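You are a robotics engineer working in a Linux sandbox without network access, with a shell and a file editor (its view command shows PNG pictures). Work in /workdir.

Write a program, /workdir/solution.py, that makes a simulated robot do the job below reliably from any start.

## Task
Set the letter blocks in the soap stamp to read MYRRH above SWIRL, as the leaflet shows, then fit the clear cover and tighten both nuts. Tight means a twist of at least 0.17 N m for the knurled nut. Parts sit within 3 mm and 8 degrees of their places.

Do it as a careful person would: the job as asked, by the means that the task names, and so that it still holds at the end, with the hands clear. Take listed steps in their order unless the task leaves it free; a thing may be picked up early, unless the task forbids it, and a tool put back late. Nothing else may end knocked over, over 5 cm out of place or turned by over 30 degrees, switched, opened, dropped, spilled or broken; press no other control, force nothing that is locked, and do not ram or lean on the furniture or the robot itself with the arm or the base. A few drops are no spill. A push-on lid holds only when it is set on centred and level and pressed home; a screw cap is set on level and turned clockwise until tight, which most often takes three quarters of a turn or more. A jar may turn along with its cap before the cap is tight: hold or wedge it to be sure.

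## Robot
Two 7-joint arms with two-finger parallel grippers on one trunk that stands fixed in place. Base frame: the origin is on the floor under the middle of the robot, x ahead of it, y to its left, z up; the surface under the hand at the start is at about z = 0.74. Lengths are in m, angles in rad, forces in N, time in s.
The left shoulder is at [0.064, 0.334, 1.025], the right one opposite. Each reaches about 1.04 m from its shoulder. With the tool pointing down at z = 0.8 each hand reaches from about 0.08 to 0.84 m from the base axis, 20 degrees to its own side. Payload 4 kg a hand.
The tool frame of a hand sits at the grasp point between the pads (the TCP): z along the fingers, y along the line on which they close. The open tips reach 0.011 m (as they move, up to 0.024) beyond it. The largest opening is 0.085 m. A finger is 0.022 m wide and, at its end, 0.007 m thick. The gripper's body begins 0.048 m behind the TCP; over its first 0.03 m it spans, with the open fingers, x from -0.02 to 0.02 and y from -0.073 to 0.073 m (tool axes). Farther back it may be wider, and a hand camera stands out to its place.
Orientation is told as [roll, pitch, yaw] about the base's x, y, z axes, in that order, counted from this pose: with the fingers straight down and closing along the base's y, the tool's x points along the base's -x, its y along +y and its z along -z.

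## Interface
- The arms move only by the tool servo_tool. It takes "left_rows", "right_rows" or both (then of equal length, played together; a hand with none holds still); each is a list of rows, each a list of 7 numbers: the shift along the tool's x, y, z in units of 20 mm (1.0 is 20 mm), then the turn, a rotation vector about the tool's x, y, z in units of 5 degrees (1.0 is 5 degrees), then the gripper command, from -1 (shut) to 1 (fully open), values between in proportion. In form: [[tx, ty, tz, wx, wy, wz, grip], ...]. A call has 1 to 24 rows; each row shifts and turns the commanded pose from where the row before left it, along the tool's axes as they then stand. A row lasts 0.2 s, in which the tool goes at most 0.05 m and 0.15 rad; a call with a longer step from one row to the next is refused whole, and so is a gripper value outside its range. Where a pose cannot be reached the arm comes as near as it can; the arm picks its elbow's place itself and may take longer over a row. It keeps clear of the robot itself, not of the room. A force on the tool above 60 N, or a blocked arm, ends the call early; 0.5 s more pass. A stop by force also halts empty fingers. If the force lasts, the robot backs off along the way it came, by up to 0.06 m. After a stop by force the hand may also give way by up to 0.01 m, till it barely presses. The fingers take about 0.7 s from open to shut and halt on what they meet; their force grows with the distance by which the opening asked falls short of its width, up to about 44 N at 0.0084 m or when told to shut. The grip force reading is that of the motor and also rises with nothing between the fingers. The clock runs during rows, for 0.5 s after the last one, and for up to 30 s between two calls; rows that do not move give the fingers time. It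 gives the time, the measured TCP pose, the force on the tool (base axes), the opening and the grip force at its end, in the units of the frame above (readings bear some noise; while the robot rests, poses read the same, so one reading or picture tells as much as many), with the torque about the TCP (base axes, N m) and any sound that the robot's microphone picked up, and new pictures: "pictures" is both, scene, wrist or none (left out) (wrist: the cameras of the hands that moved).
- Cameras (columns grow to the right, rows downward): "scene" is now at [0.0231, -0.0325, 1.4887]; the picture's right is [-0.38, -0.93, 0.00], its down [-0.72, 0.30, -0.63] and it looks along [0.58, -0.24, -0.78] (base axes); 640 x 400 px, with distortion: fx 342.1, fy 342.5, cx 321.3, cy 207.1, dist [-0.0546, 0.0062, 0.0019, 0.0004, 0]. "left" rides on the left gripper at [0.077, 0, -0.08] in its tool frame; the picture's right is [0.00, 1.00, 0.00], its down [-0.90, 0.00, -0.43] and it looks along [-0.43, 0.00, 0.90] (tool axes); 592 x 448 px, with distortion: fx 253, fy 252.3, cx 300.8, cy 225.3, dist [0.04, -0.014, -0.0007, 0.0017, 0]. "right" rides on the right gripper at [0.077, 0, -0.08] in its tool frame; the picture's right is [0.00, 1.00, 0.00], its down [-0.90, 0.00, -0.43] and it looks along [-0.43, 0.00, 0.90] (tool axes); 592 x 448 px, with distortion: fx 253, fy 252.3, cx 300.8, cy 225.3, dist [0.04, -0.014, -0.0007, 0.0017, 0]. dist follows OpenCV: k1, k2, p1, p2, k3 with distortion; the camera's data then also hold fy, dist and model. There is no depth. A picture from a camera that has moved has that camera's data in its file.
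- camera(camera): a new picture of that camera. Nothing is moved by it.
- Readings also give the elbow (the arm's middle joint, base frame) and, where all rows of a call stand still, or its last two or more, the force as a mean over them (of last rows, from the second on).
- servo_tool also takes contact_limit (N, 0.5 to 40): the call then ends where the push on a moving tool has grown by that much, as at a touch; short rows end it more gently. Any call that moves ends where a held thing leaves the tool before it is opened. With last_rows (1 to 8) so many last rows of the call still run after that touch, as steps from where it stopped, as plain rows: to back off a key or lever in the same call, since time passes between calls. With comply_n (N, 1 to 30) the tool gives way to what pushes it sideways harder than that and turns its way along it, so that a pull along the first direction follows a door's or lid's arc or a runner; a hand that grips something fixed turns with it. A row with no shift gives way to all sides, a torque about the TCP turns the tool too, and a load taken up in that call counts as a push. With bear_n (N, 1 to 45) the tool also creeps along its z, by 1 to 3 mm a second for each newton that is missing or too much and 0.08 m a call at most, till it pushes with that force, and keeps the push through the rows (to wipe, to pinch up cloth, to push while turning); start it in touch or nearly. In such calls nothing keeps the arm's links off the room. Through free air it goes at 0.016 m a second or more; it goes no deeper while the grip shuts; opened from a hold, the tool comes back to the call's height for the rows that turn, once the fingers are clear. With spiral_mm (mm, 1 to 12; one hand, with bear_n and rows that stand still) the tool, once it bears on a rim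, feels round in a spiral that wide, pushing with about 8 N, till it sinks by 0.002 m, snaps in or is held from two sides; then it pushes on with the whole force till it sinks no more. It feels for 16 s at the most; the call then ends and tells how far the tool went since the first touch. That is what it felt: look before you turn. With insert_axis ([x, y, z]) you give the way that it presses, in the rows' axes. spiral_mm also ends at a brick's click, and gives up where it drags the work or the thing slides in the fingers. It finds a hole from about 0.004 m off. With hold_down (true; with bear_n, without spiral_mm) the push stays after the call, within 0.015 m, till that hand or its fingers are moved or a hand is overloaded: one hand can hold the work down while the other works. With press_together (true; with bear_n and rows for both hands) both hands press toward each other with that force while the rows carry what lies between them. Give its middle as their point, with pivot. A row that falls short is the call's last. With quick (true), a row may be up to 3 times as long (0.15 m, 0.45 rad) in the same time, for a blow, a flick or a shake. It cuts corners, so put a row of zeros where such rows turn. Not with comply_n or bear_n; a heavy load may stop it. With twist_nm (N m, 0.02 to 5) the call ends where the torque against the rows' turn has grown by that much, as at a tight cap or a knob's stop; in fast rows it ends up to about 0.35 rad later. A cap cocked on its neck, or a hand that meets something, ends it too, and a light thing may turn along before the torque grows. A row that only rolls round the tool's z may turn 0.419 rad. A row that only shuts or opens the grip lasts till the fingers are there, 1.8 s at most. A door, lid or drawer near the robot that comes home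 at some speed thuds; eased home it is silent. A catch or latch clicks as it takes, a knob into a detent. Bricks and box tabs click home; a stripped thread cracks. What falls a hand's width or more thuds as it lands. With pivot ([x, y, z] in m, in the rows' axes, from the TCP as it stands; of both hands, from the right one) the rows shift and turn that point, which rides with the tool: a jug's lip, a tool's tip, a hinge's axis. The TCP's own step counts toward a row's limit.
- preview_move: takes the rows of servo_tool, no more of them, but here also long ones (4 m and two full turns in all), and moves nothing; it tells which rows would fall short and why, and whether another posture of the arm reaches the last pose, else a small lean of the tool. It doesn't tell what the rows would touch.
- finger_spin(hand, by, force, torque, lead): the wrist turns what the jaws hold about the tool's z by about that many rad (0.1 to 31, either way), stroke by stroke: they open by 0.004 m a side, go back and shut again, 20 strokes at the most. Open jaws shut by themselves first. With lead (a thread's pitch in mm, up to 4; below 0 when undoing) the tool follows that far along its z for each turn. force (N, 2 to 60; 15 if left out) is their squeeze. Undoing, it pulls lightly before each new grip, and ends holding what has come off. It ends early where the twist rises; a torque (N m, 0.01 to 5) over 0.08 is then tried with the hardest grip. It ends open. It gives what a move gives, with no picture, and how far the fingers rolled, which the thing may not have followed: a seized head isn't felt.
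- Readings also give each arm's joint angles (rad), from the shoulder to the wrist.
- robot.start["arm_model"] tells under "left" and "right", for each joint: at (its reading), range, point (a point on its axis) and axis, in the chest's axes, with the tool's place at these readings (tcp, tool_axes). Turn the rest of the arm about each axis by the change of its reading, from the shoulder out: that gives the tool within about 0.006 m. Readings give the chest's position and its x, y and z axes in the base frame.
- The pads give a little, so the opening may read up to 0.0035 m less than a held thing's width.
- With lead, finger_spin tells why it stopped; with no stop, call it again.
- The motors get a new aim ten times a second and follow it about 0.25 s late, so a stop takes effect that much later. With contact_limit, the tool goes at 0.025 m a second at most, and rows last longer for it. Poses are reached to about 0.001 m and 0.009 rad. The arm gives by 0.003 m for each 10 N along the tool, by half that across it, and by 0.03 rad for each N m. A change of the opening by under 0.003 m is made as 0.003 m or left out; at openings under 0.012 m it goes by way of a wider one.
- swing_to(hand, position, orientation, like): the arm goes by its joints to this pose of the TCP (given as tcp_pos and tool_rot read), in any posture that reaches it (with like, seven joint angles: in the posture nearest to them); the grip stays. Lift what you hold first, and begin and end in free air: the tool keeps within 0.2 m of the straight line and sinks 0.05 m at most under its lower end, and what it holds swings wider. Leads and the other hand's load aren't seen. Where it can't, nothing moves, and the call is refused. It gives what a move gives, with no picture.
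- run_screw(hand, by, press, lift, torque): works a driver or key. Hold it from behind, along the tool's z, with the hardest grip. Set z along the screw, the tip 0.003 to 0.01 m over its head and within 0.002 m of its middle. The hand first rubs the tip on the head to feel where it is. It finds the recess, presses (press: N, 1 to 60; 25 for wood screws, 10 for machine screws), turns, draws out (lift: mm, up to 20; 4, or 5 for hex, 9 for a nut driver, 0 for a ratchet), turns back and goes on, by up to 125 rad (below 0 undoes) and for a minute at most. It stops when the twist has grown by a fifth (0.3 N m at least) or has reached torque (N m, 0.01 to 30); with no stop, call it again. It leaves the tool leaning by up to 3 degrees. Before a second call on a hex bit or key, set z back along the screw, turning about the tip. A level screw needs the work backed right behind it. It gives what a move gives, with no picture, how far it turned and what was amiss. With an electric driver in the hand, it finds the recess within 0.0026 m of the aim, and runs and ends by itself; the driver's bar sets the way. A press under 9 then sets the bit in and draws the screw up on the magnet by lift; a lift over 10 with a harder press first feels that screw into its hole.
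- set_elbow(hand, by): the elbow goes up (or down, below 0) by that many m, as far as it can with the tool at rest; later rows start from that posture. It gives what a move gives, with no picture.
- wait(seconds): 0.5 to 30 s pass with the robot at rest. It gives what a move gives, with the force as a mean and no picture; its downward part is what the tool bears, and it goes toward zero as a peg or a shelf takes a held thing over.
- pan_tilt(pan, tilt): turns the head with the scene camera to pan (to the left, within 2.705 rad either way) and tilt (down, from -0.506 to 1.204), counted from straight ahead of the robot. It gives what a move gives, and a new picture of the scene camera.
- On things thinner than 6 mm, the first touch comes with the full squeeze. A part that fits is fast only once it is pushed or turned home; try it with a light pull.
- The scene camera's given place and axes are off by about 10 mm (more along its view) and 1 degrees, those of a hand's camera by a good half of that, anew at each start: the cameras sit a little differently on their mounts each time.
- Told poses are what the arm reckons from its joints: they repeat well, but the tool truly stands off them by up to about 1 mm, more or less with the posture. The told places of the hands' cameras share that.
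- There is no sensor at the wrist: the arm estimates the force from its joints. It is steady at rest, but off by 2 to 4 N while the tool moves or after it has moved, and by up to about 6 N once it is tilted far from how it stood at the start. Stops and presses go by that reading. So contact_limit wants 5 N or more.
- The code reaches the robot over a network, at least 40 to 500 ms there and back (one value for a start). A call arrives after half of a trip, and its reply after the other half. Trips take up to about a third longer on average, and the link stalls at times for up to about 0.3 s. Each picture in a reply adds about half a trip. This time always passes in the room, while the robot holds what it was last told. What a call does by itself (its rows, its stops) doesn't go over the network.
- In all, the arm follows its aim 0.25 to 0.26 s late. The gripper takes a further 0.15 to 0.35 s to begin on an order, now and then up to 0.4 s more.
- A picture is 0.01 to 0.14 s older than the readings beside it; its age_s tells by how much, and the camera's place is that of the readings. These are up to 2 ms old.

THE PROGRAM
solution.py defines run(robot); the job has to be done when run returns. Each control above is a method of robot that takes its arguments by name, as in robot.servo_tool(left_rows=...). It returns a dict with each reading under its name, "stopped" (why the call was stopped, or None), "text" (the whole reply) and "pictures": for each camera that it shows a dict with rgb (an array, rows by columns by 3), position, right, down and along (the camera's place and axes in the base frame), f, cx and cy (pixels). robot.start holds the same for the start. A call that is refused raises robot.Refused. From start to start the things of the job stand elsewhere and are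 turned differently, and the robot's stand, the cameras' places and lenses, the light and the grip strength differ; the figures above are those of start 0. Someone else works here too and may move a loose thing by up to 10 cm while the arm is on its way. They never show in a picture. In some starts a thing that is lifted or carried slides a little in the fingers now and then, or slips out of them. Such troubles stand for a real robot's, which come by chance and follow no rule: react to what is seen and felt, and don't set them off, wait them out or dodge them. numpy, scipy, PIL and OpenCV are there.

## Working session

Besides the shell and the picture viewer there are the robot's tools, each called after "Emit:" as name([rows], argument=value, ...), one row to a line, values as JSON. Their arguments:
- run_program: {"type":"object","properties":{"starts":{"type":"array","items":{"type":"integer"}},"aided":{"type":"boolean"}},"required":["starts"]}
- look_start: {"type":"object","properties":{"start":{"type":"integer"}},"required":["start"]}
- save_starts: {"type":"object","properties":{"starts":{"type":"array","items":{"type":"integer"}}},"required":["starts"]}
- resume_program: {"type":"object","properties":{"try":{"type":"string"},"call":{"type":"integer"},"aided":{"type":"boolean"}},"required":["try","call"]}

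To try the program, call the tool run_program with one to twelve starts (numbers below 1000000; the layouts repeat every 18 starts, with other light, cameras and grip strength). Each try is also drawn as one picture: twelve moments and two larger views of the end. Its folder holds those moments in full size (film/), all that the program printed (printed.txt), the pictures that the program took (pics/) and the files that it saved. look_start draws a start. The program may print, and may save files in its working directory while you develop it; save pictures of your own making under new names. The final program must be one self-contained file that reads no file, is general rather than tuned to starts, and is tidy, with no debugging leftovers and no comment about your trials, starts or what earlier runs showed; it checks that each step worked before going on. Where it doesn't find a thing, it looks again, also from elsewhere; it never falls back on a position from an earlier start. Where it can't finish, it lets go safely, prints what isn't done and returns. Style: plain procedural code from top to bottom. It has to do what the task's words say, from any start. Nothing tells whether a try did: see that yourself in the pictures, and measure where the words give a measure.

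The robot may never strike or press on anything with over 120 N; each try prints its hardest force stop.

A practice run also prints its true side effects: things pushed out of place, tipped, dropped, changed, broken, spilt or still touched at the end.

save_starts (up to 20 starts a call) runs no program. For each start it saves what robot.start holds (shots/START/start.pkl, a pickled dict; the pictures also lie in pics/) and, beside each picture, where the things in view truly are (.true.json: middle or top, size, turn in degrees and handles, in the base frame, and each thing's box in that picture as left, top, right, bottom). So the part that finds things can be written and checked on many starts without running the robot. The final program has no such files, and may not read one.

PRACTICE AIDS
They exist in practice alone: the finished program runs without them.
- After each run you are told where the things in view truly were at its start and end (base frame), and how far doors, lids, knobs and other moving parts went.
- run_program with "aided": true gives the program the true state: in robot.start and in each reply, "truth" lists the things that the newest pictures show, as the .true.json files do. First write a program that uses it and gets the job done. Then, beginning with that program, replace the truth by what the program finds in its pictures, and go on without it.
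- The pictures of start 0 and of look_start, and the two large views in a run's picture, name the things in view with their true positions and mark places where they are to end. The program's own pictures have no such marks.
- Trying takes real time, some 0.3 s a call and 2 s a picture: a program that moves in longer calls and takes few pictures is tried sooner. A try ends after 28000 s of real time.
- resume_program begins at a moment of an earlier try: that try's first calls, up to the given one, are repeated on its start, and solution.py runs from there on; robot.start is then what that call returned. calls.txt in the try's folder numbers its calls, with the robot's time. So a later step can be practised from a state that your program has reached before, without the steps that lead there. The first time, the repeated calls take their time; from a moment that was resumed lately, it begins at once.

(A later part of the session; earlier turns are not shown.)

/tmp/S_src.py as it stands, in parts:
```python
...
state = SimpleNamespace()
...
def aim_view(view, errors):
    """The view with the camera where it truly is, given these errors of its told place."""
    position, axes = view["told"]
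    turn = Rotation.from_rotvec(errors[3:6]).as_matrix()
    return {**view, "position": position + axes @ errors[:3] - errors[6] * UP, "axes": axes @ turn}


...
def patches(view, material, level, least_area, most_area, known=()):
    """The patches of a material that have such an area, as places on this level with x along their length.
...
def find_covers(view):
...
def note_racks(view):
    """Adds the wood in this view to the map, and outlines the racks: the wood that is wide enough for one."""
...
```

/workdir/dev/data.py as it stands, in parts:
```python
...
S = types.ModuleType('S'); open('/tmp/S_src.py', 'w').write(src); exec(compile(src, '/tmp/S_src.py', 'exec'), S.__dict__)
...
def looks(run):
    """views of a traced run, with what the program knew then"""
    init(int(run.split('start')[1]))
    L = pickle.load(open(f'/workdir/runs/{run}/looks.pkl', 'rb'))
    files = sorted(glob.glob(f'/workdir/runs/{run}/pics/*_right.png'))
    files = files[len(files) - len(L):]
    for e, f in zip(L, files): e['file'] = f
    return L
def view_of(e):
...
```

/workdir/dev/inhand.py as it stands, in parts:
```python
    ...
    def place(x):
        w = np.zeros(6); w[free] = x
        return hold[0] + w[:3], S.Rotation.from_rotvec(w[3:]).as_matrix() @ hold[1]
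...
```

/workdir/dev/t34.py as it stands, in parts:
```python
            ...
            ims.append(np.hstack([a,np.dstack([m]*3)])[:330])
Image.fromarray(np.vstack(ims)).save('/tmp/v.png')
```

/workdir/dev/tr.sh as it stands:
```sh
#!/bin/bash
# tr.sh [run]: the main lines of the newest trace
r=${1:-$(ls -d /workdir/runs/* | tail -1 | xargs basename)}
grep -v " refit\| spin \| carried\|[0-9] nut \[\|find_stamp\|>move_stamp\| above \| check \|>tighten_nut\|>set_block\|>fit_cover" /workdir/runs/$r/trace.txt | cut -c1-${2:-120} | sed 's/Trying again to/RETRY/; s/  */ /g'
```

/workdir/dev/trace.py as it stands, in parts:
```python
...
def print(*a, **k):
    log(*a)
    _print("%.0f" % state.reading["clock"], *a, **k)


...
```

Emit:
run_program(starts=[0,1,2,3,4,5,6,7,8,9])

```text
start 0: the program ran to its end; ended at 1447 s after 408 calls; force stops 0; side effects: none; picture: runs/036_start0/film.png
truly, at the start (base frame, m): stamp body middle [0.488, -0.262, 0.768], turned -21.0 degrees; letter m block middle [0.68, -0.194, 0.754], turned 168.0 degrees; letter y block middle [0.734, -0.374, 0.754], turned 18.0 degrees; letter r block middle [0.744, -0.455, 0.754], turned 25.0 degrees; letter r block middle [0.702, -0.648, 0.754], turned 122.0 degrees; letter h block middle [0.417, -0.171, 0.754], turned -96.0 degrees; letter s block middle [0.355, -0.43, 0.754], turned -54.0 degrees; letter w block middle [0.708, -0.564, 0.754], turned 44.0 degrees; letter i block middle [0.688, -0.151, 0.754], turned -100.0 degrees; letter r block middle [0.485, -0.545, 0.754], turned -85.0 degrees; letter l block middle [0.722, -0.199, 0.754], turned -143.0 degrees; stamp cover middle [0.618, -0.302, 0.755], turned -91.0 degrees; knurled nut middle [0.737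, -0.125, 0.748], turned 18.0 degrees; knurled nut middle [0.476, -0.355, 0.748], turned -34.0 degrees; letter t block middle [0.56, -0.436, 0.759], turned -90.0 degrees; letter u block middle [0.56, -0.482, 0.759], turned -90.0 degrees
truly, at the end (base frame, m): stamp body middle [0.385, -0.22, 0.768], turned 90.0 degrees; letter m block middle [0.403, -0.187, 0.76], turned -90.0 degrees; letter y block middle [0.403, -0.203, 0.76], turned -91.0 degrees; letter r block middle [0.403, -0.237, 0.76], turned -90.0 degrees; letter r block middle [0.367, -0.236, 0.76], turned -90.0 degrees; letter h block middle [0.403, -0.253, 0.76], turned -90.0 degrees; letter s block middle [0.367, -0.187, 0.76], turned -90.0 degrees; letter w block middle [0.367, -0.203, 0.76], turned -90.0 degrees; letter i block middle [0.367, -0.22, 0.76], turned -90.0 degrees; letter r block middle [0.403, -0.22, 0.76], turned -90.0 degrees; letter l block middle [0.367, -0.253, 0.76], turned -90.0 degrees; stamp cover middle [0.385, -0.22, 0.79], turned 90.0 degrees; knurled nut middle [0.385, -0.278, 0.791], turned 65.0 degrees; knurled nut middle [0.385, -0.162, 0.791], turned -41.0 degrees; letter t block middle [0.56, -0.436, 0.759], turned -90.0 degrees; letter u block middle [0.56, -0.482, 0.759], turned -90.0 degrees
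166 Trying again to set Y in socket 2: the part slipped out of the fingers.
423 Trying again to set H in socket 5: the part slipped out of the fingers.
533 Trying again to set W in socket 7: the part slipped out of the fingers.
1438 Done: the stamp reads MYRRH above SWIRL, the cover is on and both nuts are tight.

start 1: the program ran to its end; ended at 1493 s after 480 calls; force stops 0; side effects: none; picture: runs/036_start1/film.png
truly, at the start (base frame, m): stamp body middle [0.468, -0.24, 0.768], turned 95.0 degrees; letter m block middle [0.56, -0.121, 0.754], turned 136.0 degrees; letter y block middle [0.685, -0.684, 0.754], turned 77.0 degrees; letter r block middle [0.719, -0.559, 0.754], turned -5.0 degrees; letter r block middle [0.601, -0.336, 0.754], turned -168.0 degrees; letter h block middle [0.73, -0.046, 0.754], turned 128.0 degrees; letter s block middle [0.822, -0.54, 0.754], turned 93.0 degrees; letter w block middle [0.533, -0.379, 0.754], turned 51.0 degrees; letter i block middle [0.759, -0.182, 0.754], turned -97.0 degrees; letter r block middle [0.534, -0.561, 0.754], turned -149.0 degrees; letter l block middle [0.758, -0.117, 0.754], turned 105.0 degrees; stamp cover middle [0.705, -0.277, 0.755], turned -1.0 degrees; knurled nut middle [0.731, -0.402, 0.748], turned -133.0 degrees; knurled nut middle [0.513, -0.61, 0.748], turned -62.0 degrees; letter u block middle [0.61, -0.482, 0.759], turned -90.0 degrees; spacer ring middle [0.541, 0.113, 0.745], turned -90.0 degrees
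truly, at the end (base frame, m): stamp body middle [0.384, -0.221, 0.768], turned -90.0 degrees; letter m block middle [0.367, -0.254, 0.76], turned 90.0 degrees; letter y block middle [0.367, -0.238, 0.76], turned 90.0 degrees; letter r block middle [0.402, -0.205, 0.76], turned 90.0 degrees; letter r block middle [0.366, -0.222, 0.76], turned 90.0 degrees; letter h block middle [0.367, -0.189, 0.76], turned 90.0 degrees; letter s block middle [0.403, -0.254, 0.76], turned 90.0 degrees; letter w block middle [0.402, -0.238, 0.76], turned 91.0 degrees; letter i block middle [0.402, -0.221, 0.76], turned 90.0 degrees; letter r block middle [0.366, -0.205, 0.76], turned 90.0 degrees; letter l block middle [0.403, -0.189, 0.76], turned 90.0 degrees; stamp cover middle [0.384, -0.221, 0.79], turned 90.0 degrees; knurled nut middle [0.384, -0.163, 0.791], turned 60.0 degrees; knurled nut middle [0.384, -0.279, 0.791], turned -24.0 degrees; spacer ring middle [0.546, 0.17, 0.745], turned -90.0 degrees; letter t block middle [0.61, -0.436, 0.759], turned -90.0 degrees
243 Trying again to set R in socket 4: the part slipped out of the fingers.
606 Trying again to set L in socket 10: the part slipped out of the fingers.
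693 Trying again to tighten nut 1: the part slipped out of the fingers.
1074 Trying again to tighten nut 2: the part slipped out of the fingers.
1137 Trying again to tighten nut 2: the part slipped out of the fingers.
1484 Done: the stamp reads MYRRH above SWIRL, the cover is on and both nuts are tight.

start 2: the program ran to its end; ended at 1422 s after 438 calls; force stops 0; side effects: none; picture: runs/036_start2/film.png
truly, at the start (base frame, m): stamp body middle [0.408, -0.416, 0.768], turned 101.0 degrees; letter m block middle [0.507, -0.272, 0.754], turned 74.0 degrees; letter y block middle [0.54, -0.456, 0.754], turned 168.0 degrees; letter r block middle [0.717, -0.46, 0.754], turned -17.0 degrees; letter r block middle [0.512, -0.593, 0.754], turned 25.0 degrees; letter h block middle [0.708, -0.172, 0.754], turned -88.0 degrees; letter s block middle [0.5, -0.461, 0.754], turned 107.0 degrees; letter w block middle [0.776, -0.658, 0.754], turned 142.0 degrees; letter i block middle [0.718, -0.416, 0.754], turned -19.0 degrees; letter r block middle [0.438, -0.255, 0.754], turned 39.0 degrees; letter l block middle [0.541, -0.374, 0.754], turned -9.0 degrees; stamp cover middle [0.633, -0.381, 0.755], turned 91.0 degrees; knurled nut middle [0.492, -0.333, 0.748], turned 4.0 degrees; knurled nut middle [0.407, -0.65, 0.748], turned -88.0 degrees; spacer ring middle [0.491, 0.013, 0.745], turned -90.0 degrees; spacer ring middle [0.496, 0.07, 0.745], turned -90.0 degrees
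truly, at the end (base frame, m): stamp body middle [0.383, -0.22, 0.768], turned -102.0 degrees; letter m block middle [0.357, -0.249, 0.76], turned 77.0 degrees; letter y block middle [0.362, -0.233, 0.76], turned 77.0 degrees; letter r block middle [0.403, -0.208, 0.76], turned 78.0 degrees; letter r block middle [0.368, -0.201, 0.76], turned 78.0 degrees; letter h block middle [0.372, -0.185, 0.76], turned 77.0 degrees; letter s block middle [0.393, -0.256, 0.76], turned 78.0 degrees; letter w block middle [0.397, -0.24, 0.76], turned 78.0 degrees; letter i block middle [0.4, -0.224, 0.76], turned 78.0 degrees; letter r block middle [0.365, -0.217, 0.76], turned 77.0 degrees; letter l block middle [0.407, -0.192, 0.76], turned 77.0 degrees; stamp cover middle [0.383, -0.221, 0.79], turned -102.0 degrees; knurled nut middle [0.395, -0.164, 0.791], turned -76.0 degrees; knurled nut middle [0.37, -0.277, 0.791], turned 148.0 degrees; dish slat middle [0.508, 0.42, 0.744], turned -88.0 degrees; dowelled rail middle [0.578, 0.22, 0.799], turned -90.0 degrees
107 Trying again to set M in socket 1: the part slipped out of the fingers.
159 Trying again to set Y in socket 2: the fingers did not close on the part as they should.
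194 Trying again to set Y in socket 2: the part slipped out of the fingers.
243 Trying again to set R in socket 3: the part slipped out of the fingers.
597 Trying again to tighten nut 1: the part slipped out of the fingers.
932 Trying again to tighten nut 2: the part slipped out of the fingers.
970 Trying again to tighten nut 2: the part slipped out of the fingers.
1129 Trying again to tighten nut 2: the nut did not come tight on the cover.
1414 Done: the stamp reads MYRRH above SWIRL, the cover is on and both nuts are tight.

start 3: the program ran to its end; ended at 1609 s after 742 calls; force stops 0; side effects: none; picture: runs/036_start3/film.png
truly, at the start (base frame, m): stamp body middle [0.478, -0.341, 0.768], turned 89.0 degrees; letter m block middle [0.711, -0.241, 0.754], turned 90.0 degrees; letter y block middle [0.677, -0.639, 0.754], turned 177.0 degrees; letter r block middle [0.45, -0.615, 0.754], turned 135.0 degrees; letter r block middle [0.711, -0.487, 0.754], turned 169.0 degrees; letter h block middle [0.467, -0.233, 0.754], turned 122.0 degrees; letter s block middle [0.736, -0.632, 0.754], turned 83.0 degrees; letter w block middle [0.427, -0.449, 0.754], turned 57.0 degrees; letter i block middle [0.698, -0.087, 0.754], turned 127.0 degrees; letter r block middle [0.386, -0.454, 0.754], turned -163.0 degrees; letter l block middle [0.372, -0.146, 0.754], turned 140.0 degrees; stamp cover middle [0.646, -0.36, 0.755], turned -88.0 degrees; knurled nut middle [0.408, -0.091, 0.748], turned 178.0 degrees; knurled nut middle [0.796, -0.586, 0.748], turned -83.0 degrees; letter n block middle [0.56, -0.168, 0.759], turned -90.0 degrees; letter o block middle [0.56, -0.214, 0.759], turned -90.0 degrees
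truly, at the end (base frame, m): stamp body middle [0.478, -0.341, 0.768], turned 89.0 degrees; letter m block middle [0.496, -0.308, 0.76], turned -90.0 degrees; letter y block middle [0.496, -0.324, 0.76], turned -91.0 degrees; letter r block middle [0.495, -0.357, 0.76], turned -90.0 degrees; letter r block middle [0.46, -0.357, 0.76], turned -90.0 degrees; letter h block middle [0.495, -0.374, 0.76], turned -90.0 degrees; letter s block middle [0.46, -0.308, 0.76], turned -91.0 degrees; letter w block middle [0.46, -0.324, 0.76], turned -90.0 degrees; letter i block middle [0.46, -0.341, 0.76], turned -90.0 degrees; letter r block middle [0.496, -0.341, 0.76], turned -90.0 degrees; letter l block middle [0.46, -0.374, 0.76], turned -90.0 degrees; stamp cover middle [0.566, -0.36, 0.755], turned -91.0 degrees; knurled nut middle [0.408, -0.091, 0.748], turned 178.0 degrees; knurled nut middle [0.796, -0.586, 0.748], turned -83.0 degrees; letter t block middle [0.56, -0.486, 0.759], turned -90.0 degrees; dowelled rail middle [0.578, 0.27, 0.799], turned -90.0 degrees
113 Trying again to set M in socket 1: the part slipped out of the fingers.
302 Trying again to set R in socket 4: the part slipped out of the fingers.
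358 Trying again to set H in socket 5: the part slipped out of the fingers.
477 Trying again to set S in socket 6: the part slipped out of the fingers.
557 Trying again to set I in socket 8: the part slipped out of the fingers.
761 Trying again to fit the cover: the part slipped out of the fingers.
1603 Not done, as a part was not found, however often it was looked for. Still to do: fit the cover, and the steps after it.

start 4: the program ran to its end; ended at 1201 s after 398 calls; force stops 0; side effects: none; picture: runs/036_start4/film.png
truly, at the start (base frame, m): stamp body middle [0.538, -0.408, 0.768], turned -90.0 degrees; letter m block middle [0.421, -0.211, 0.754], turned -12.0 degrees; letter y block middle [0.456, -0.539, 0.754], turned -124.0 degrees; letter r block middle [0.405, -0.727, 0.754], turned -15.0 degrees; letter r block middle [0.454, -0.432, 0.754], turned -84.0 degrees; letter h block middle [0.697, -0.243, 0.754], turned -39.0 degrees; letter s block middle [0.532, -0.719, 0.749], turned -57.0 degrees; letter w block middle [0.672, -0.638, 0.754], turned -43.0 degrees; letter i block middle [0.471, -0.111, 0.754], turned -46.0 degrees; letter r block middle [0.724, -0.668, 0.754], turned -72.0 degrees; letter l block middle [0.431, -0.322, 0.754], turned -95.0 degrees; stamp cover middle [0.646, -0.403, 0.755], turned -92.0 degrees; knurled nut middle [0.634, -0.054, 0.748], turned -70.0 degrees; knurled nut middle [0.689, -0.709, 0.748], turned -101.0 degrees; spacer ring middle [0.491, 0.013, 0.745], turned -90.0 degrees; spacer ring middle [0.496, 0.07, 0.745], turned -90.0 degrees
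truly, at the end (base frame, m): stamp body middle [0.385, -0.219, 0.768], turned 90.0 degrees; letter m block middle [0.368, -0.252, 0.76], turned 90.0 degrees; letter y block middle [0.367, -0.236, 0.76], turned 90.0 degrees; letter r block middle [0.403, -0.203, 0.76], turned 90.0 degrees; letter r block middle [0.367, -0.219, 0.76], turned 90.0 degrees; letter h block middle [0.367, -0.186, 0.76], turned 90.0 degrees; letter s block middle [0.403, -0.252, 0.76], turned 90.0 degrees; letter w block middle [0.403, -0.236, 0.76], turned 90.0 degrees; letter i block middle [0.403, -0.219, 0.76], turned 90.0 degrees; letter r block middle [0.367, -0.203, 0.76], turned 90.0 degrees; letter l block middle [0.403, -0.186, 0.76], turned 90.0 degrees; stamp cover middle [0.386, -0.218, 0.79], turned 90.0 degrees; knurled nut middle [0.385, -0.161, 0.791], turned -139.0 degrees; knurled nut middle [0.385, -0.277, 0.791], turned 133.0 degrees; dish slat middle [0.508, 0.42, 0.744], turned -88.0 degrees; letter t block middle [0.551, -0.532, 0.759], turned -93.0 degrees
526 Trying again to fit the cover: the part slipped out of the fingers.
608 Trying again to tighten nut 1: the part slipped out of the fingers.
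1192 Done: the stamp reads MYRRH above SWIRL, the cover is on and both nuts are tight.

start 5: the program ran to its end; ended at 1619 s after 829 calls; force stops 0; side effects: none; picture: runs/036_start5/film.png
truly, at the start (base frame, m): stamp body middle [0.617, -0.432, 0.768], turned -21.0 degrees; letter m block middle [0.5, -0.124, 0.754], turned 118.0 degrees; letter y block middle [0.478, -0.67, 0.754], turned 57.0 degrees; letter r block middle [0.782, -0.545, 0.754], turned -7.0 degrees; letter r block middle [0.751, -0.375, 0.754], turned -14.0 degrees; letter h block middle [0.726, -0.268, 0.754], turned -163.0 degrees; letter s block middle [0.565, -0.749, 0.754], turned 135.0 degrees; letter w block middle [0.703, -0.754, 0.754], turned 6.0 degrees; letter i block middle [0.768, -0.284, 0.754], turned 131.0 degrees; letter r block middle [0.445, -0.362, 0.754], turned -34.0 degrees; letter l block middle [0.609, -0.041, 0.754], turned 79.0 degrees; stamp cover middle [0.426, -0.221, 0.755], turned -25.0 degrees; knurled nut middle [0.555, -0.035, 0.748], turned -34.0 degrees; knurled nut middle [0.451, -0.552, 0.748], turned -102.0 degrees; letter t block middle [0.61, -0.536, 0.759], turned -90.0 degrees; letter u block middle [0.61, -0.582, 0.759], turned -90.0 degrees
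truly, at the end (base frame, m): stamp body middle [0.616, -0.432, 0.768], turned -21.0 degrees; letter m block middle [0.64, -0.46, 0.76], turned 158.0 degrees; letter r block middle [0.782, -0.545, 0.754], turned -7.0 degrees; letter r block middle [0.609, -0.449, 0.76], turned 159.0 degrees; letter h block middle [0.578, -0.437, 0.76], turned 159.0 degrees; letter i block middle [0.622, -0.415, 0.76], turned 159.0 degrees; letter r block middle [0.594, -0.443, 0.76], turned 158.0 degrees; letter l block middle [0.609, -0.041, 0.754], turned 79.0 degrees; stamp cover middle [0.426, -0.221, 0.755], turned -25.0 degrees; knurled nut middle [0.555, -0.035, 0.748], turned -34.0 degrees; knurled nut middle [0.451, -0.552, 0.748], turned -102.0 degrees; dish slat middle [0.558, 0.42, 0.744], turned -87.0 degrees; letter t block middle [0.61, -0.536, 0.759], turned -90.0 degrees; dowelled rail middle [0.628, 0.22, 0.799], turned -90.0 degrees; letter o block middle [0.61, -0.264, 0.759], turned -90.0 degrees; dish slat middle [0.615, 0.416, 0.744], turned -91.0 degrees
153 Trying again to set R in socket 3: the part slipped out of the fingers.
279 Trying again to set H in socket 5: the part slipped out of the fingers.
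361 Trying again to set S in socket 6: the part slipped out of the fingers.
437 Trying again to set W in socket 7: the part slipped out of the fingers.
558 Trying again to set I in socket 8: the part slipped out of the fingers.
1614 Not done, as a part was not found, however often it was looked for. Still to do: set I in socket 8, and the steps after it.

start 6: the program ran to its end; ended at 1692 s after 584 calls; force stops 0; side effects: none; picture: runs/036_start6/film.png
truly, at the start (base frame, m): stamp body middle [0.538, -0.25, 0.768], turned -90.0 degrees; letter m block middle [0.615, -0.192, 0.754], turned -177.0 degrees; letter y block middle [0.721, -0.508, 0.754], turned -131.0 degrees; letter r block middle [0.451, -0.439, 0.754], turned 168.0 degrees; letter r block middle [0.619, -0.235, 0.754], turned 140.0 degrees; letter h block middle [0.716, -0.085, 0.754], turned -1.0 degrees; letter s block middle [0.491, -0.469, 0.754], turned -119.0 degrees; letter w block middle [0.615, -0.3, 0.754], turned -110.0 degrees; letter i block middle [0.425, 0.047, 0.754], turned -3.0 degrees; letter r block middle [0.667, -0.513, 0.754], turned -144.0 degrees; letter l block middle [0.48, -0.086, 0.754], turned -37.0 degrees; stamp cover middle [0.686, -0.301, 0.755], turned -90.0 degrees; knurled nut middle [0.436, -0.281, 0.748], turned -172.0 degrees; knurled nut middle [0.392, -0.3, 0.748], turned 86.0 degrees; letter n block middle [0.56, -0.068, 0.759], turned -90.0 degrees; letter o block middle [0.56, -0.114, 0.759], turned -90.0 degrees
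truly, at the end (base frame, m): stamp body middle [0.386, -0.219, 0.768], turned 89.0 degrees; letter m block middle [0.368, -0.252, 0.76], turned 89.0 degrees; letter y block middle [0.368, -0.235, 0.76], turned 89.0 degrees; letter r block middle [0.368, -0.202, 0.76], turned 89.0 degrees; letter r block middle [0.368, -0.219, 0.76], turned 89.0 degrees; letter h block middle [0.368, -0.186, 0.76], turned 88.0 degrees; letter s block middle [0.403, -0.252, 0.76], turned 89.0 degrees; letter w block middle [0.403, -0.236, 0.76], turned 89.0 degrees; letter i block middle [0.404, -0.219, 0.76], turned 89.0 degrees; letter r block middle [0.404, -0.203, 0.76], turned 88.0 degrees; letter l block middle [0.404, -0.186, 0.76], turned 89.0 degrees; stamp cover middle [0.386, -0.219, 0.79], turned 89.0 degrees; knurled nut middle [0.385, -0.277, 0.791], turned -20.0 degrees; knurled nut middle [0.387, -0.161, 0.791], turned 106.0 degrees; spacer ring middle [0.496, 0.22, 0.745], turned -90.0 degrees; letter u block middle [0.56, -0.432, 0.759], turned -90.0 degrees
112 Trying again to set M in socket 1: the part slipped out of the fingers.
217 Trying again to set M in socket 1: the fingers did not close on the part as they should.
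327 Trying again to set Y in socket 2: the part slipped out of the fingers.
572 Trying again to set H in socket 5: the part slipped out of the fingers.
632 Trying again to set S in socket 6: the part slipped out of the fingers.
761 Trying again to set R in socket 9: the part slipped out of the fingers.
870 Trying again to set R in socket 9: the part slipped out of the fingers.
954 Trying again to fit the cover: the part slipped out of the fingers.
1043 Trying again to tighten nut 1: the part slipped out of the fingers.
1684 Done: the stamp reads MYRRH above SWIRL, the cover is on and both nuts are tight.

start 7: the program ran to its end; ended at 1420 s after 711 calls; force stops 0; side effects: none; picture: runs/036_start7/film.png
truly, at the start (base frame, m): stamp body middle [0.538, -0.41, 0.768], turned -93.0 degrees; letter m block middle [0.412, -0.401, 0.754], turned 171.0 degrees; letter y block middle [0.364, -0.527, 0.754], turned 115.0 degrees; letter r block middle [0.684, -0.531, 0.754], turned 165.0 degrees; letter r block middle [0.621, -0.726, 0.754], turned 71.0 degrees; letter h block middle [0.541, -0.064, 0.754], turned -36.0 degrees; letter s block middle [0.447, -0.364, 0.754], turned -31.0 degrees; letter w block middle [0.618, -0.482, 0.754], turned 144.0 degrees; letter i block middle [0.407, -0.36, 0.754], turned 49.0 degrees; letter r block middle [0.627, -0.372, 0.754], turned -164.0 degrees; letter l block middle [0.477, -0.242, 0.754], turned -172.0 degrees; stamp cover middle [0.703, -0.296, 0.755], turned 76.0 degrees; knurled nut middle [0.792, -0.148, 0.748], turned 61.0 degrees; knurled nut middle [0.353, -0.589, 0.748], turned -28.0 degrees; letter u block middle [0.56, -0.582, 0.759], turned -90.0 degrees; spacer ring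 middle [0.491, 0.013, 0.745], turned -90.0 degrees
truly, at the end (base frame, m): stamp body middle [0.538, -0.41, 0.768], turned -93.0 degrees; letter m block middle [0.558, -0.378, 0.76], turned -93.0 degrees; letter y block middle [0.557, -0.394, 0.76], turned -93.0 degrees; letter r block middle [0.555, -0.428, 0.76], turned -92.0 degrees; letter h block middle [0.554, -0.444, 0.76], turned -93.0 degrees; letter s block middle [0.447, -0.364, 0.754], turned -31.0 degrees; letter w block middle [0.618, -0.482, 0.754], turned 144.0 degrees; letter i block middle [0.407, -0.36, 0.754], turned 49.0 degrees; letter r block middle [0.556, -0.411, 0.76], turned -93.0 degrees; letter l block middle [0.477, -0.242, 0.754], turned -172.0 degrees; stamp cover middle [0.703, -0.296, 0.755], turned 76.0 degrees; knurled nut middle [0.792, -0.148, 0.748], turned 61.0 degrees; knurled nut middle [0.353, -0.589, 0.748], turned -28.0 degrees; dish slat middle [0.508, 0.42, 0.744], turned -88.0 degrees; dowelled rail middle [0.578, 0.22, 0.799], turned -90.0 degrees; letter t block middle [0.56, -0.536, 0.759], turned -90.0 degrees
192 Trying again to set R in socket 4: the part slipped out of the fingers.
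349 Trying again to set H in socket 5: the part slipped out of the fingers.
1414 Not done, as a part was not found, however often it was looked for. Still to do: set H in socket 5, and the steps after it.

start 8: the program ran to its end; ended at 1898 s after 792 calls; force stops 0; side effects: st nut0 on the floor; picture: runs/036_start8/film.png
truly, at the start (base frame, m): stamp body middle [0.599, -0.263, 0.768], turned -95.0 degrees; letter m block middle [0.752, -0.098, 0.754], turned 63.0 degrees; letter y block middle [0.413, -0.401, 0.754], turned -148.0 degrees; letter r block middle [0.751, -0.469, 0.754], turned -76.0 degrees; letter r block middle [0.518, -0.375, 0.754], turned -79.0 degrees; letter h block middle [0.739, -0.422, 0.754], turned -157.0 degrees; letter s block middle [0.482, -0.503, 0.754], turned -69.0 degrees; letter w block middle [0.439, -0.551, 0.754], turned 148.0 degrees; letter i block middle [0.78, -0.273, 0.754], turned -31.0 degrees; letter r block middle [0.719, -0.523, 0.754], turned 36.0 degrees; letter l block middle [0.499, -0.007, 0.754], turned 5.0 degrees; stamp cover middle [0.706, -0.268, 0.755], turned -98.0 degrees; knurled nut middle [0.778, -0.224, 0.748], turned -108.0 degrees; knurled nut middle [0.492, -0.248, 0.748], turned -33.0 degrees; letter u block middle [0.61, -0.432, 0.759], turned -90.0 degrees; letter holder middle [0.638, -0.455, 0.748], turned -90.0 degrees
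truly, at the end (base frame, m): stamp body middle [0.386, -0.219, 0.768], turned 90.0 degrees; letter m block middle [0.368, -0.252, 0.76], turned 90.0 degrees; letter y block middle [0.368, -0.236, 0.76], turned 90.0 degrees; letter r block middle [0.368, -0.203, 0.76], turned 90.0 degrees; letter r block middle [0.368, -0.22, 0.76], turned 90.0 degrees; letter h block middle [0.368, -0.186, 0.76], turned 90.0 degrees; letter s block middle [0.404, -0.252, 0.76], turned 90.0 degrees; letter w block middle [0.404, -0.236, 0.76], turned 90.0 degrees; letter i block middle [0.404, -0.219, 0.76], turned 90.0 degrees; letter r block middle [0.404, -0.203, 0.76], turned 90.0 degrees; letter l block middle [0.404, -0.187, 0.76], turned 90.0 degrees; stamp cover middle [0.387, -0.219, 0.79], turned 90.0 degrees; knurled nut middle [0.038, -0.283, 0.008], turned 46.0 degrees; knurled nut middle [0.386, -0.161, 0.791], turned -43.0 degrees; spacer ring middle [0.546, 0.22, 0.745], turned -90.0 degrees; spacer ring middle [0.541, 0.163, 0.745], turned -90.0 degrees
180 Trying again to set R in socket 3: the part slipped out of the fingers.
325 Trying again to set H in socket 5: the part slipped out of the fingers.
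1216 Trying again to tighten nut 2: the part slipped out of the fingers.
1892 Not done, as a part was not found, however often it was looked for. Still to do: tighten nut 2, and the steps after it.

start 9: the program ran to its end; ended at 1658 s after 525 calls; force stops 0; side effects: none; picture: runs/036_start9/film.png
truly, at the start (base frame, m): stamp body middle [0.368, -0.115, 0.768], turned -113.0 degrees; letter m block middle [0.6, -0.272, 0.754], turned 94.0 degrees; letter y block middle [0.566, -0.627, 0.754], turned 127.0 degrees; letter r block middle [0.65, -0.197, 0.754], turned 169.0 degrees; letter r block middle [0.545, -0.185, 0.754], turned 163.0 degrees; letter h block middle [0.427, 0.026, 0.754], turned 77.0 degrees; letter s block middle [0.554, -0.312, 0.754], turned -68.0 degrees; letter w block middle [0.707, -0.521, 0.754], turned 127.0 degrees; letter i block middle [0.673, -0.277, 0.754], turned -32.0 degrees; letter r block middle [0.389, -0.583, 0.754], turned 105.0 degrees; letter l block middle [0.477, -0.061, 0.754], turned -67.0 degrees; stamp cover middle [0.391, -0.411, 0.755], turned -105.0 degrees; knurled nut middle [0.587, -0.221, 0.748], turned 117.0 degrees; knurled nut middle [0.469, -0.22, 0.748], turned -69.0 degrees; letter o block middle [0.56, -0.114, 0.759], turned -90.0 degrees; letter n block middle [0.56, -0.068, 0.759], turned -90.0 degrees
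truly, at the end (base frame, m): stamp body middle [0.385, -0.22, 0.768], turned 90.0 degrees; letter m block middle [0.367, -0.253, 0.76], turned 90.0 degrees; letter y block middle [0.367, -0.236, 0.76], turned 90.0 degrees; letter r block middle [0.368, -0.203, 0.76], turned 90.0 degrees; letter r block middle [0.367, -0.22, 0.76], turned 90.0 degrees; letter h block middle [0.368, -0.187, 0.76], turned 90.0 degrees; letter s block middle [0.403, -0.253, 0.76], turned 90.0 degrees; letter w block middle [0.404, -0.236, 0.76], turned 90.0 degrees; letter i block middle [0.403, -0.22, 0.76], turned 90.0 degrees; letter r block middle [0.404, -0.203, 0.76], turned 90.0 degrees; letter l block middle [0.403, -0.187, 0.76], turned 90.0 degrees; stamp cover middle [0.385, -0.219, 0.79], turned 91.0 degrees; knurled nut middle [0.386, -0.278, 0.791], turned 178.0 degrees; knurled nut middle [0.385, -0.162, 0.791], turned -45.0 degrees; spacer ring middle [0.496, 0.22, 0.745], turned -90.0 degrees; letter u block middle [0.56, -0.432, 0.759], turned -90.0 degrees
133 Trying again to set Y in socket 2: the part slipped out of the fingers.
287 Trying again to set R in socket 3: the fingers did not close on the part as they should.
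428 Trying again to set W in socket 7: the part slipped out of the fingers.
542 Trying again to set L in socket 10: the part slipped out of the fingers.
677 Trying again to tighten nut 1: the part slipped out of the fingers.
711 Trying again to tighten nut 1: the part slipped out of the fingers.
957 Trying again to tighten nut 1: the nut did not come tight on the cover.
1315 Trying again to tighten nut 2: the part slipped out of the fingers.
1649 Done: the stamp reads MYRRH above SWIRL, the cover is on and both nuts are tight.
```

```bash
cd /workdir; dev/tr.sh 036_start3 150 | sed -n '/DROP cover/,$p' | head -24; echo; dev/tr.sh 036_start5 150 | sed -n '/ 55[0-9]\.[0-9] FORCED/,$p' | head -20; echo;  dev/tr.sh 036_start7 150 | sed -n '/ 34[0-9]\.[0-9] FORCED/,$p' | head -20; echo; dev/tr.sh 036_start8 150 | sed -n '/DROP nut/,$p' | head -8
```

```text
 757.3 FORCED DROP cover [ 0.503 -0.373 0.848] rel [32. 25. 60.]
 761.4 RETRY fit the cover: the part slipped out of the fingers.
 770.9 >rescue ('cover', array([ 0.478, -0.341, 0.877]))
 773.3 stray [ 0.557 -0.356 0.774] 0.07
 773.3 >rescue ('cover', array([ 0.478, -0.341, 0.877]))
 775.6 stray [ 0.557 -0.357 0.774] 0.08
 775.6 >rescue ('cover', array([ 0.478, -0.341, 0.877]))
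 777.9 stray [ 0.557 -0.356 0.774] 0.07
 777.9 >search ('gather', array([ 0.478, -0.341, 0.877]))
 885.7 >rescue ('cover', array([ 0.478, -0.341, 0.877]))
 890.9 stray [ 0.557 -0.356 0.774] 0.08
 890.9 >rescue ('cover', array([ 0.478, -0.341, 0.877]))
 893.4 stray [ 0.557 -0.357 0.774] 0.07
 893.4 >rescue ('cover', array([ 0.478, -0.341, 0.877]))
 895.8 stray [ 0.557 -0.356 0.774] 0.07
 895.8 >search ('gather', array([ 0.478, -0.341, 0.877]))
 1006.4 >rescue ('cover', array([ 0.478, -0.341, 0.877]))
 1011.5 stray [ 0.557 -0.356 0.774] 0.08
 1011.5 >rescue ('cover', array([ 0.478, -0.341, 0.877]))
 1014.0 stray [ 0.557 -0.356 0.774] 0.08
 1014.0 >rescue ('cover', array([ 0.478, -0.341, 0.877]))
 1016.5 stray [ 0.557 -0.356 0.774] 0.07
 1016.5 >search ('gather', array([ 0.478, -0.341, 0.877]))
 1127.3 >rescue ('cover', array([ 0.478, -0.341, 0.877]))

 553.7 FORCED DROP block [ 0.618 -0.414 0.834] rel [ -0. -18. 63.]
 557.8 RETRY set I in socket 8: the part slipped out of the fingers.
 563.0 >rescue ('block', array([ 0.617, -0.413, 0.863]))
 564.9 stray [ 0.621 -0.415 0.774] 0.49
 567.0 stray [ 0.62 -0.416 0.774] 0.49
 576.0 pinch [ 0.6204 -0.4161 0.8006] 65.0
 581.2 pinched [ 0.6204 -0.4153 0.7998] 0.0
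 582.5 >rescue ('block', array([ 0.62 , -0.416, 0.774]))
 590.0 stray [ 0.621 -0.415 0.774] 0.49
 592.3 stray [ 0.621 -0.415 0.774] 0.49
 600.8 pinch [ 0.6214 -0.4151 0.8006] 65.0
 606.0 pinched [ 0.6215 -0.4149 0.8007] 0.0
 607.4 >rescue ('block', array([ 0.621, -0.415, 0.774]))
 614.9 stray [ 0.621 -0.415 0.774] 0.49
 617.0 stray [ 0.621 -0.415 0.774] 0.49
 622.9 pinch [ 0.6214 -0.4151 0.8006] -245.0
 628.0 pinched [ 0.6213 -0.4145 0.8005] 0.0
 629.6 >search ('gather', array([ 0.617, -0.413, 0.863]))
 713.3 >rescue ('block', array([ 0.617, -0.413, 0.863]))
 717.2 stray [ 0.621 -0.415 0.774] 0.49

 344.7 FORCED DROP block [ 0.554 -0.448 0.835] rel [33. 17. 64.]
 348.9 RETRY set H in socket 5: the part slipped out of the fingers.
 358.3 >rescue ('block', array([ 0.554, -0.448, 0.865]))
 360.2 stray [ 0.555 -0.444 0.774] 0.46
 362.2 stray [ 0.555 -0.444 0.774] 0.46
 374.0 pinch [ 0.555 -0.4443 0.8006] 0.0
 379.2 pinched [ 0.5549 -0.4441 0.8005] 0.0
 380.6 >rescue ('block', array([ 0.555, -0.444, 0.774]))
 391.2 stray [ 0.556 -0.444 0.774] 0.46
 393.2 stray [ 0.555 -0.444 0.774] 0.46
 397.3 pinch [ 0.555 -0.4443 0.8006] -185.0
 402.5 pinched [ 0.5555 -0.4446 0.8004] 0.0
 403.9 >rescue ('block', array([ 0.555, -0.444, 0.774]))
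 406.9 stray [ 0.556 -0.444 0.774] 0.47
 408.9 stray [ 0.556 -0.444 0.774] 0.46
 417.9 pinch [ 0.556 -0.4443 0.8006] 45.0
 423.2 pinched [ 0.5555 -0.4441 0.8007] 0.0
 424.6 >search ('gather', array([ 0.554, -0.448, 0.865]))
 510.0 >rescue ('block', array([ 0.554, -0.448, 0.865]))
 515.0 stray [ 0.556 -0.444 0.774] 0.46

 1210.6 FORCED DROP nut [ 0.385 -0.278 0.838] rel [-58. 0. 69.]
 1215.5 RETRY tighten nut 2: the part slipped out of the fingers.
 1238.5 >rescue ('nut', array([ 0.385, -0.279, 0.868]))
 1244.8 stray [ 0.377 -0.229 0.774] 0.27
 1244.8 >rescue ('nut', array([ 0.385, -0.279, 0.868]))
 1246.9 stray [ 0.377 -0.229 0.774] 0.26
 1246.9 >rescue ('nut', array([ 0.385, -0.279, 0.868]))
 1249.0 stray [ 0.377 -0.229 0.774] 0.27
```

```bash
cd /workdir/dev; ls ../runs/036_start3/*.pkl | tail -3; cat > t35.py <<'E'
from data import *
import zlib
L=looks('036_start3')
S.log=lambda *a: None
for e in L:
    if e['clock']>800: break
    v=view_of(e)
    if e['clock']>70 and not e['load']: S.note_racks(v)
    elif e['clock']<40: S.note_racks(S.aim_view(v,L[40]['errors']))
    if 765<e['clock']<779:
        print(e['clock'],e['who'],[(c.place[0].round(3),c.score) for c in S.find_covers(v)], [p[0].round(3) for p in S.patches(v,'wood',0.758,3e-4,2e-3)]); keep=v
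a=(keep['rgb']*170).clip(0,255).astype(np.uint8)
m=np.dstack([S.state.wood*255,S.state.racks*160,0*S.state.wood]).astype(np.uint8)
Image.fromarray(np.hstack([np.pad(a,((0,m.shape[0]-a.shape[0]),(0,0),(0,0))),m])).save('/tmp/v.png')
E
python3 t35.py
```

```text
../runs/036_start3/state_0709.0.pkl
../runs/036_start3/state_0736.5.pkl
../runs/036_start3/state_0770.9.pkl
768.6 look_over<do_the_job [] []
770.9 look_over<search [] []
773.3 look_over<rescue [] []
775.6 look_over<rescue [] []
777.9 look_over<rescue [] []
```

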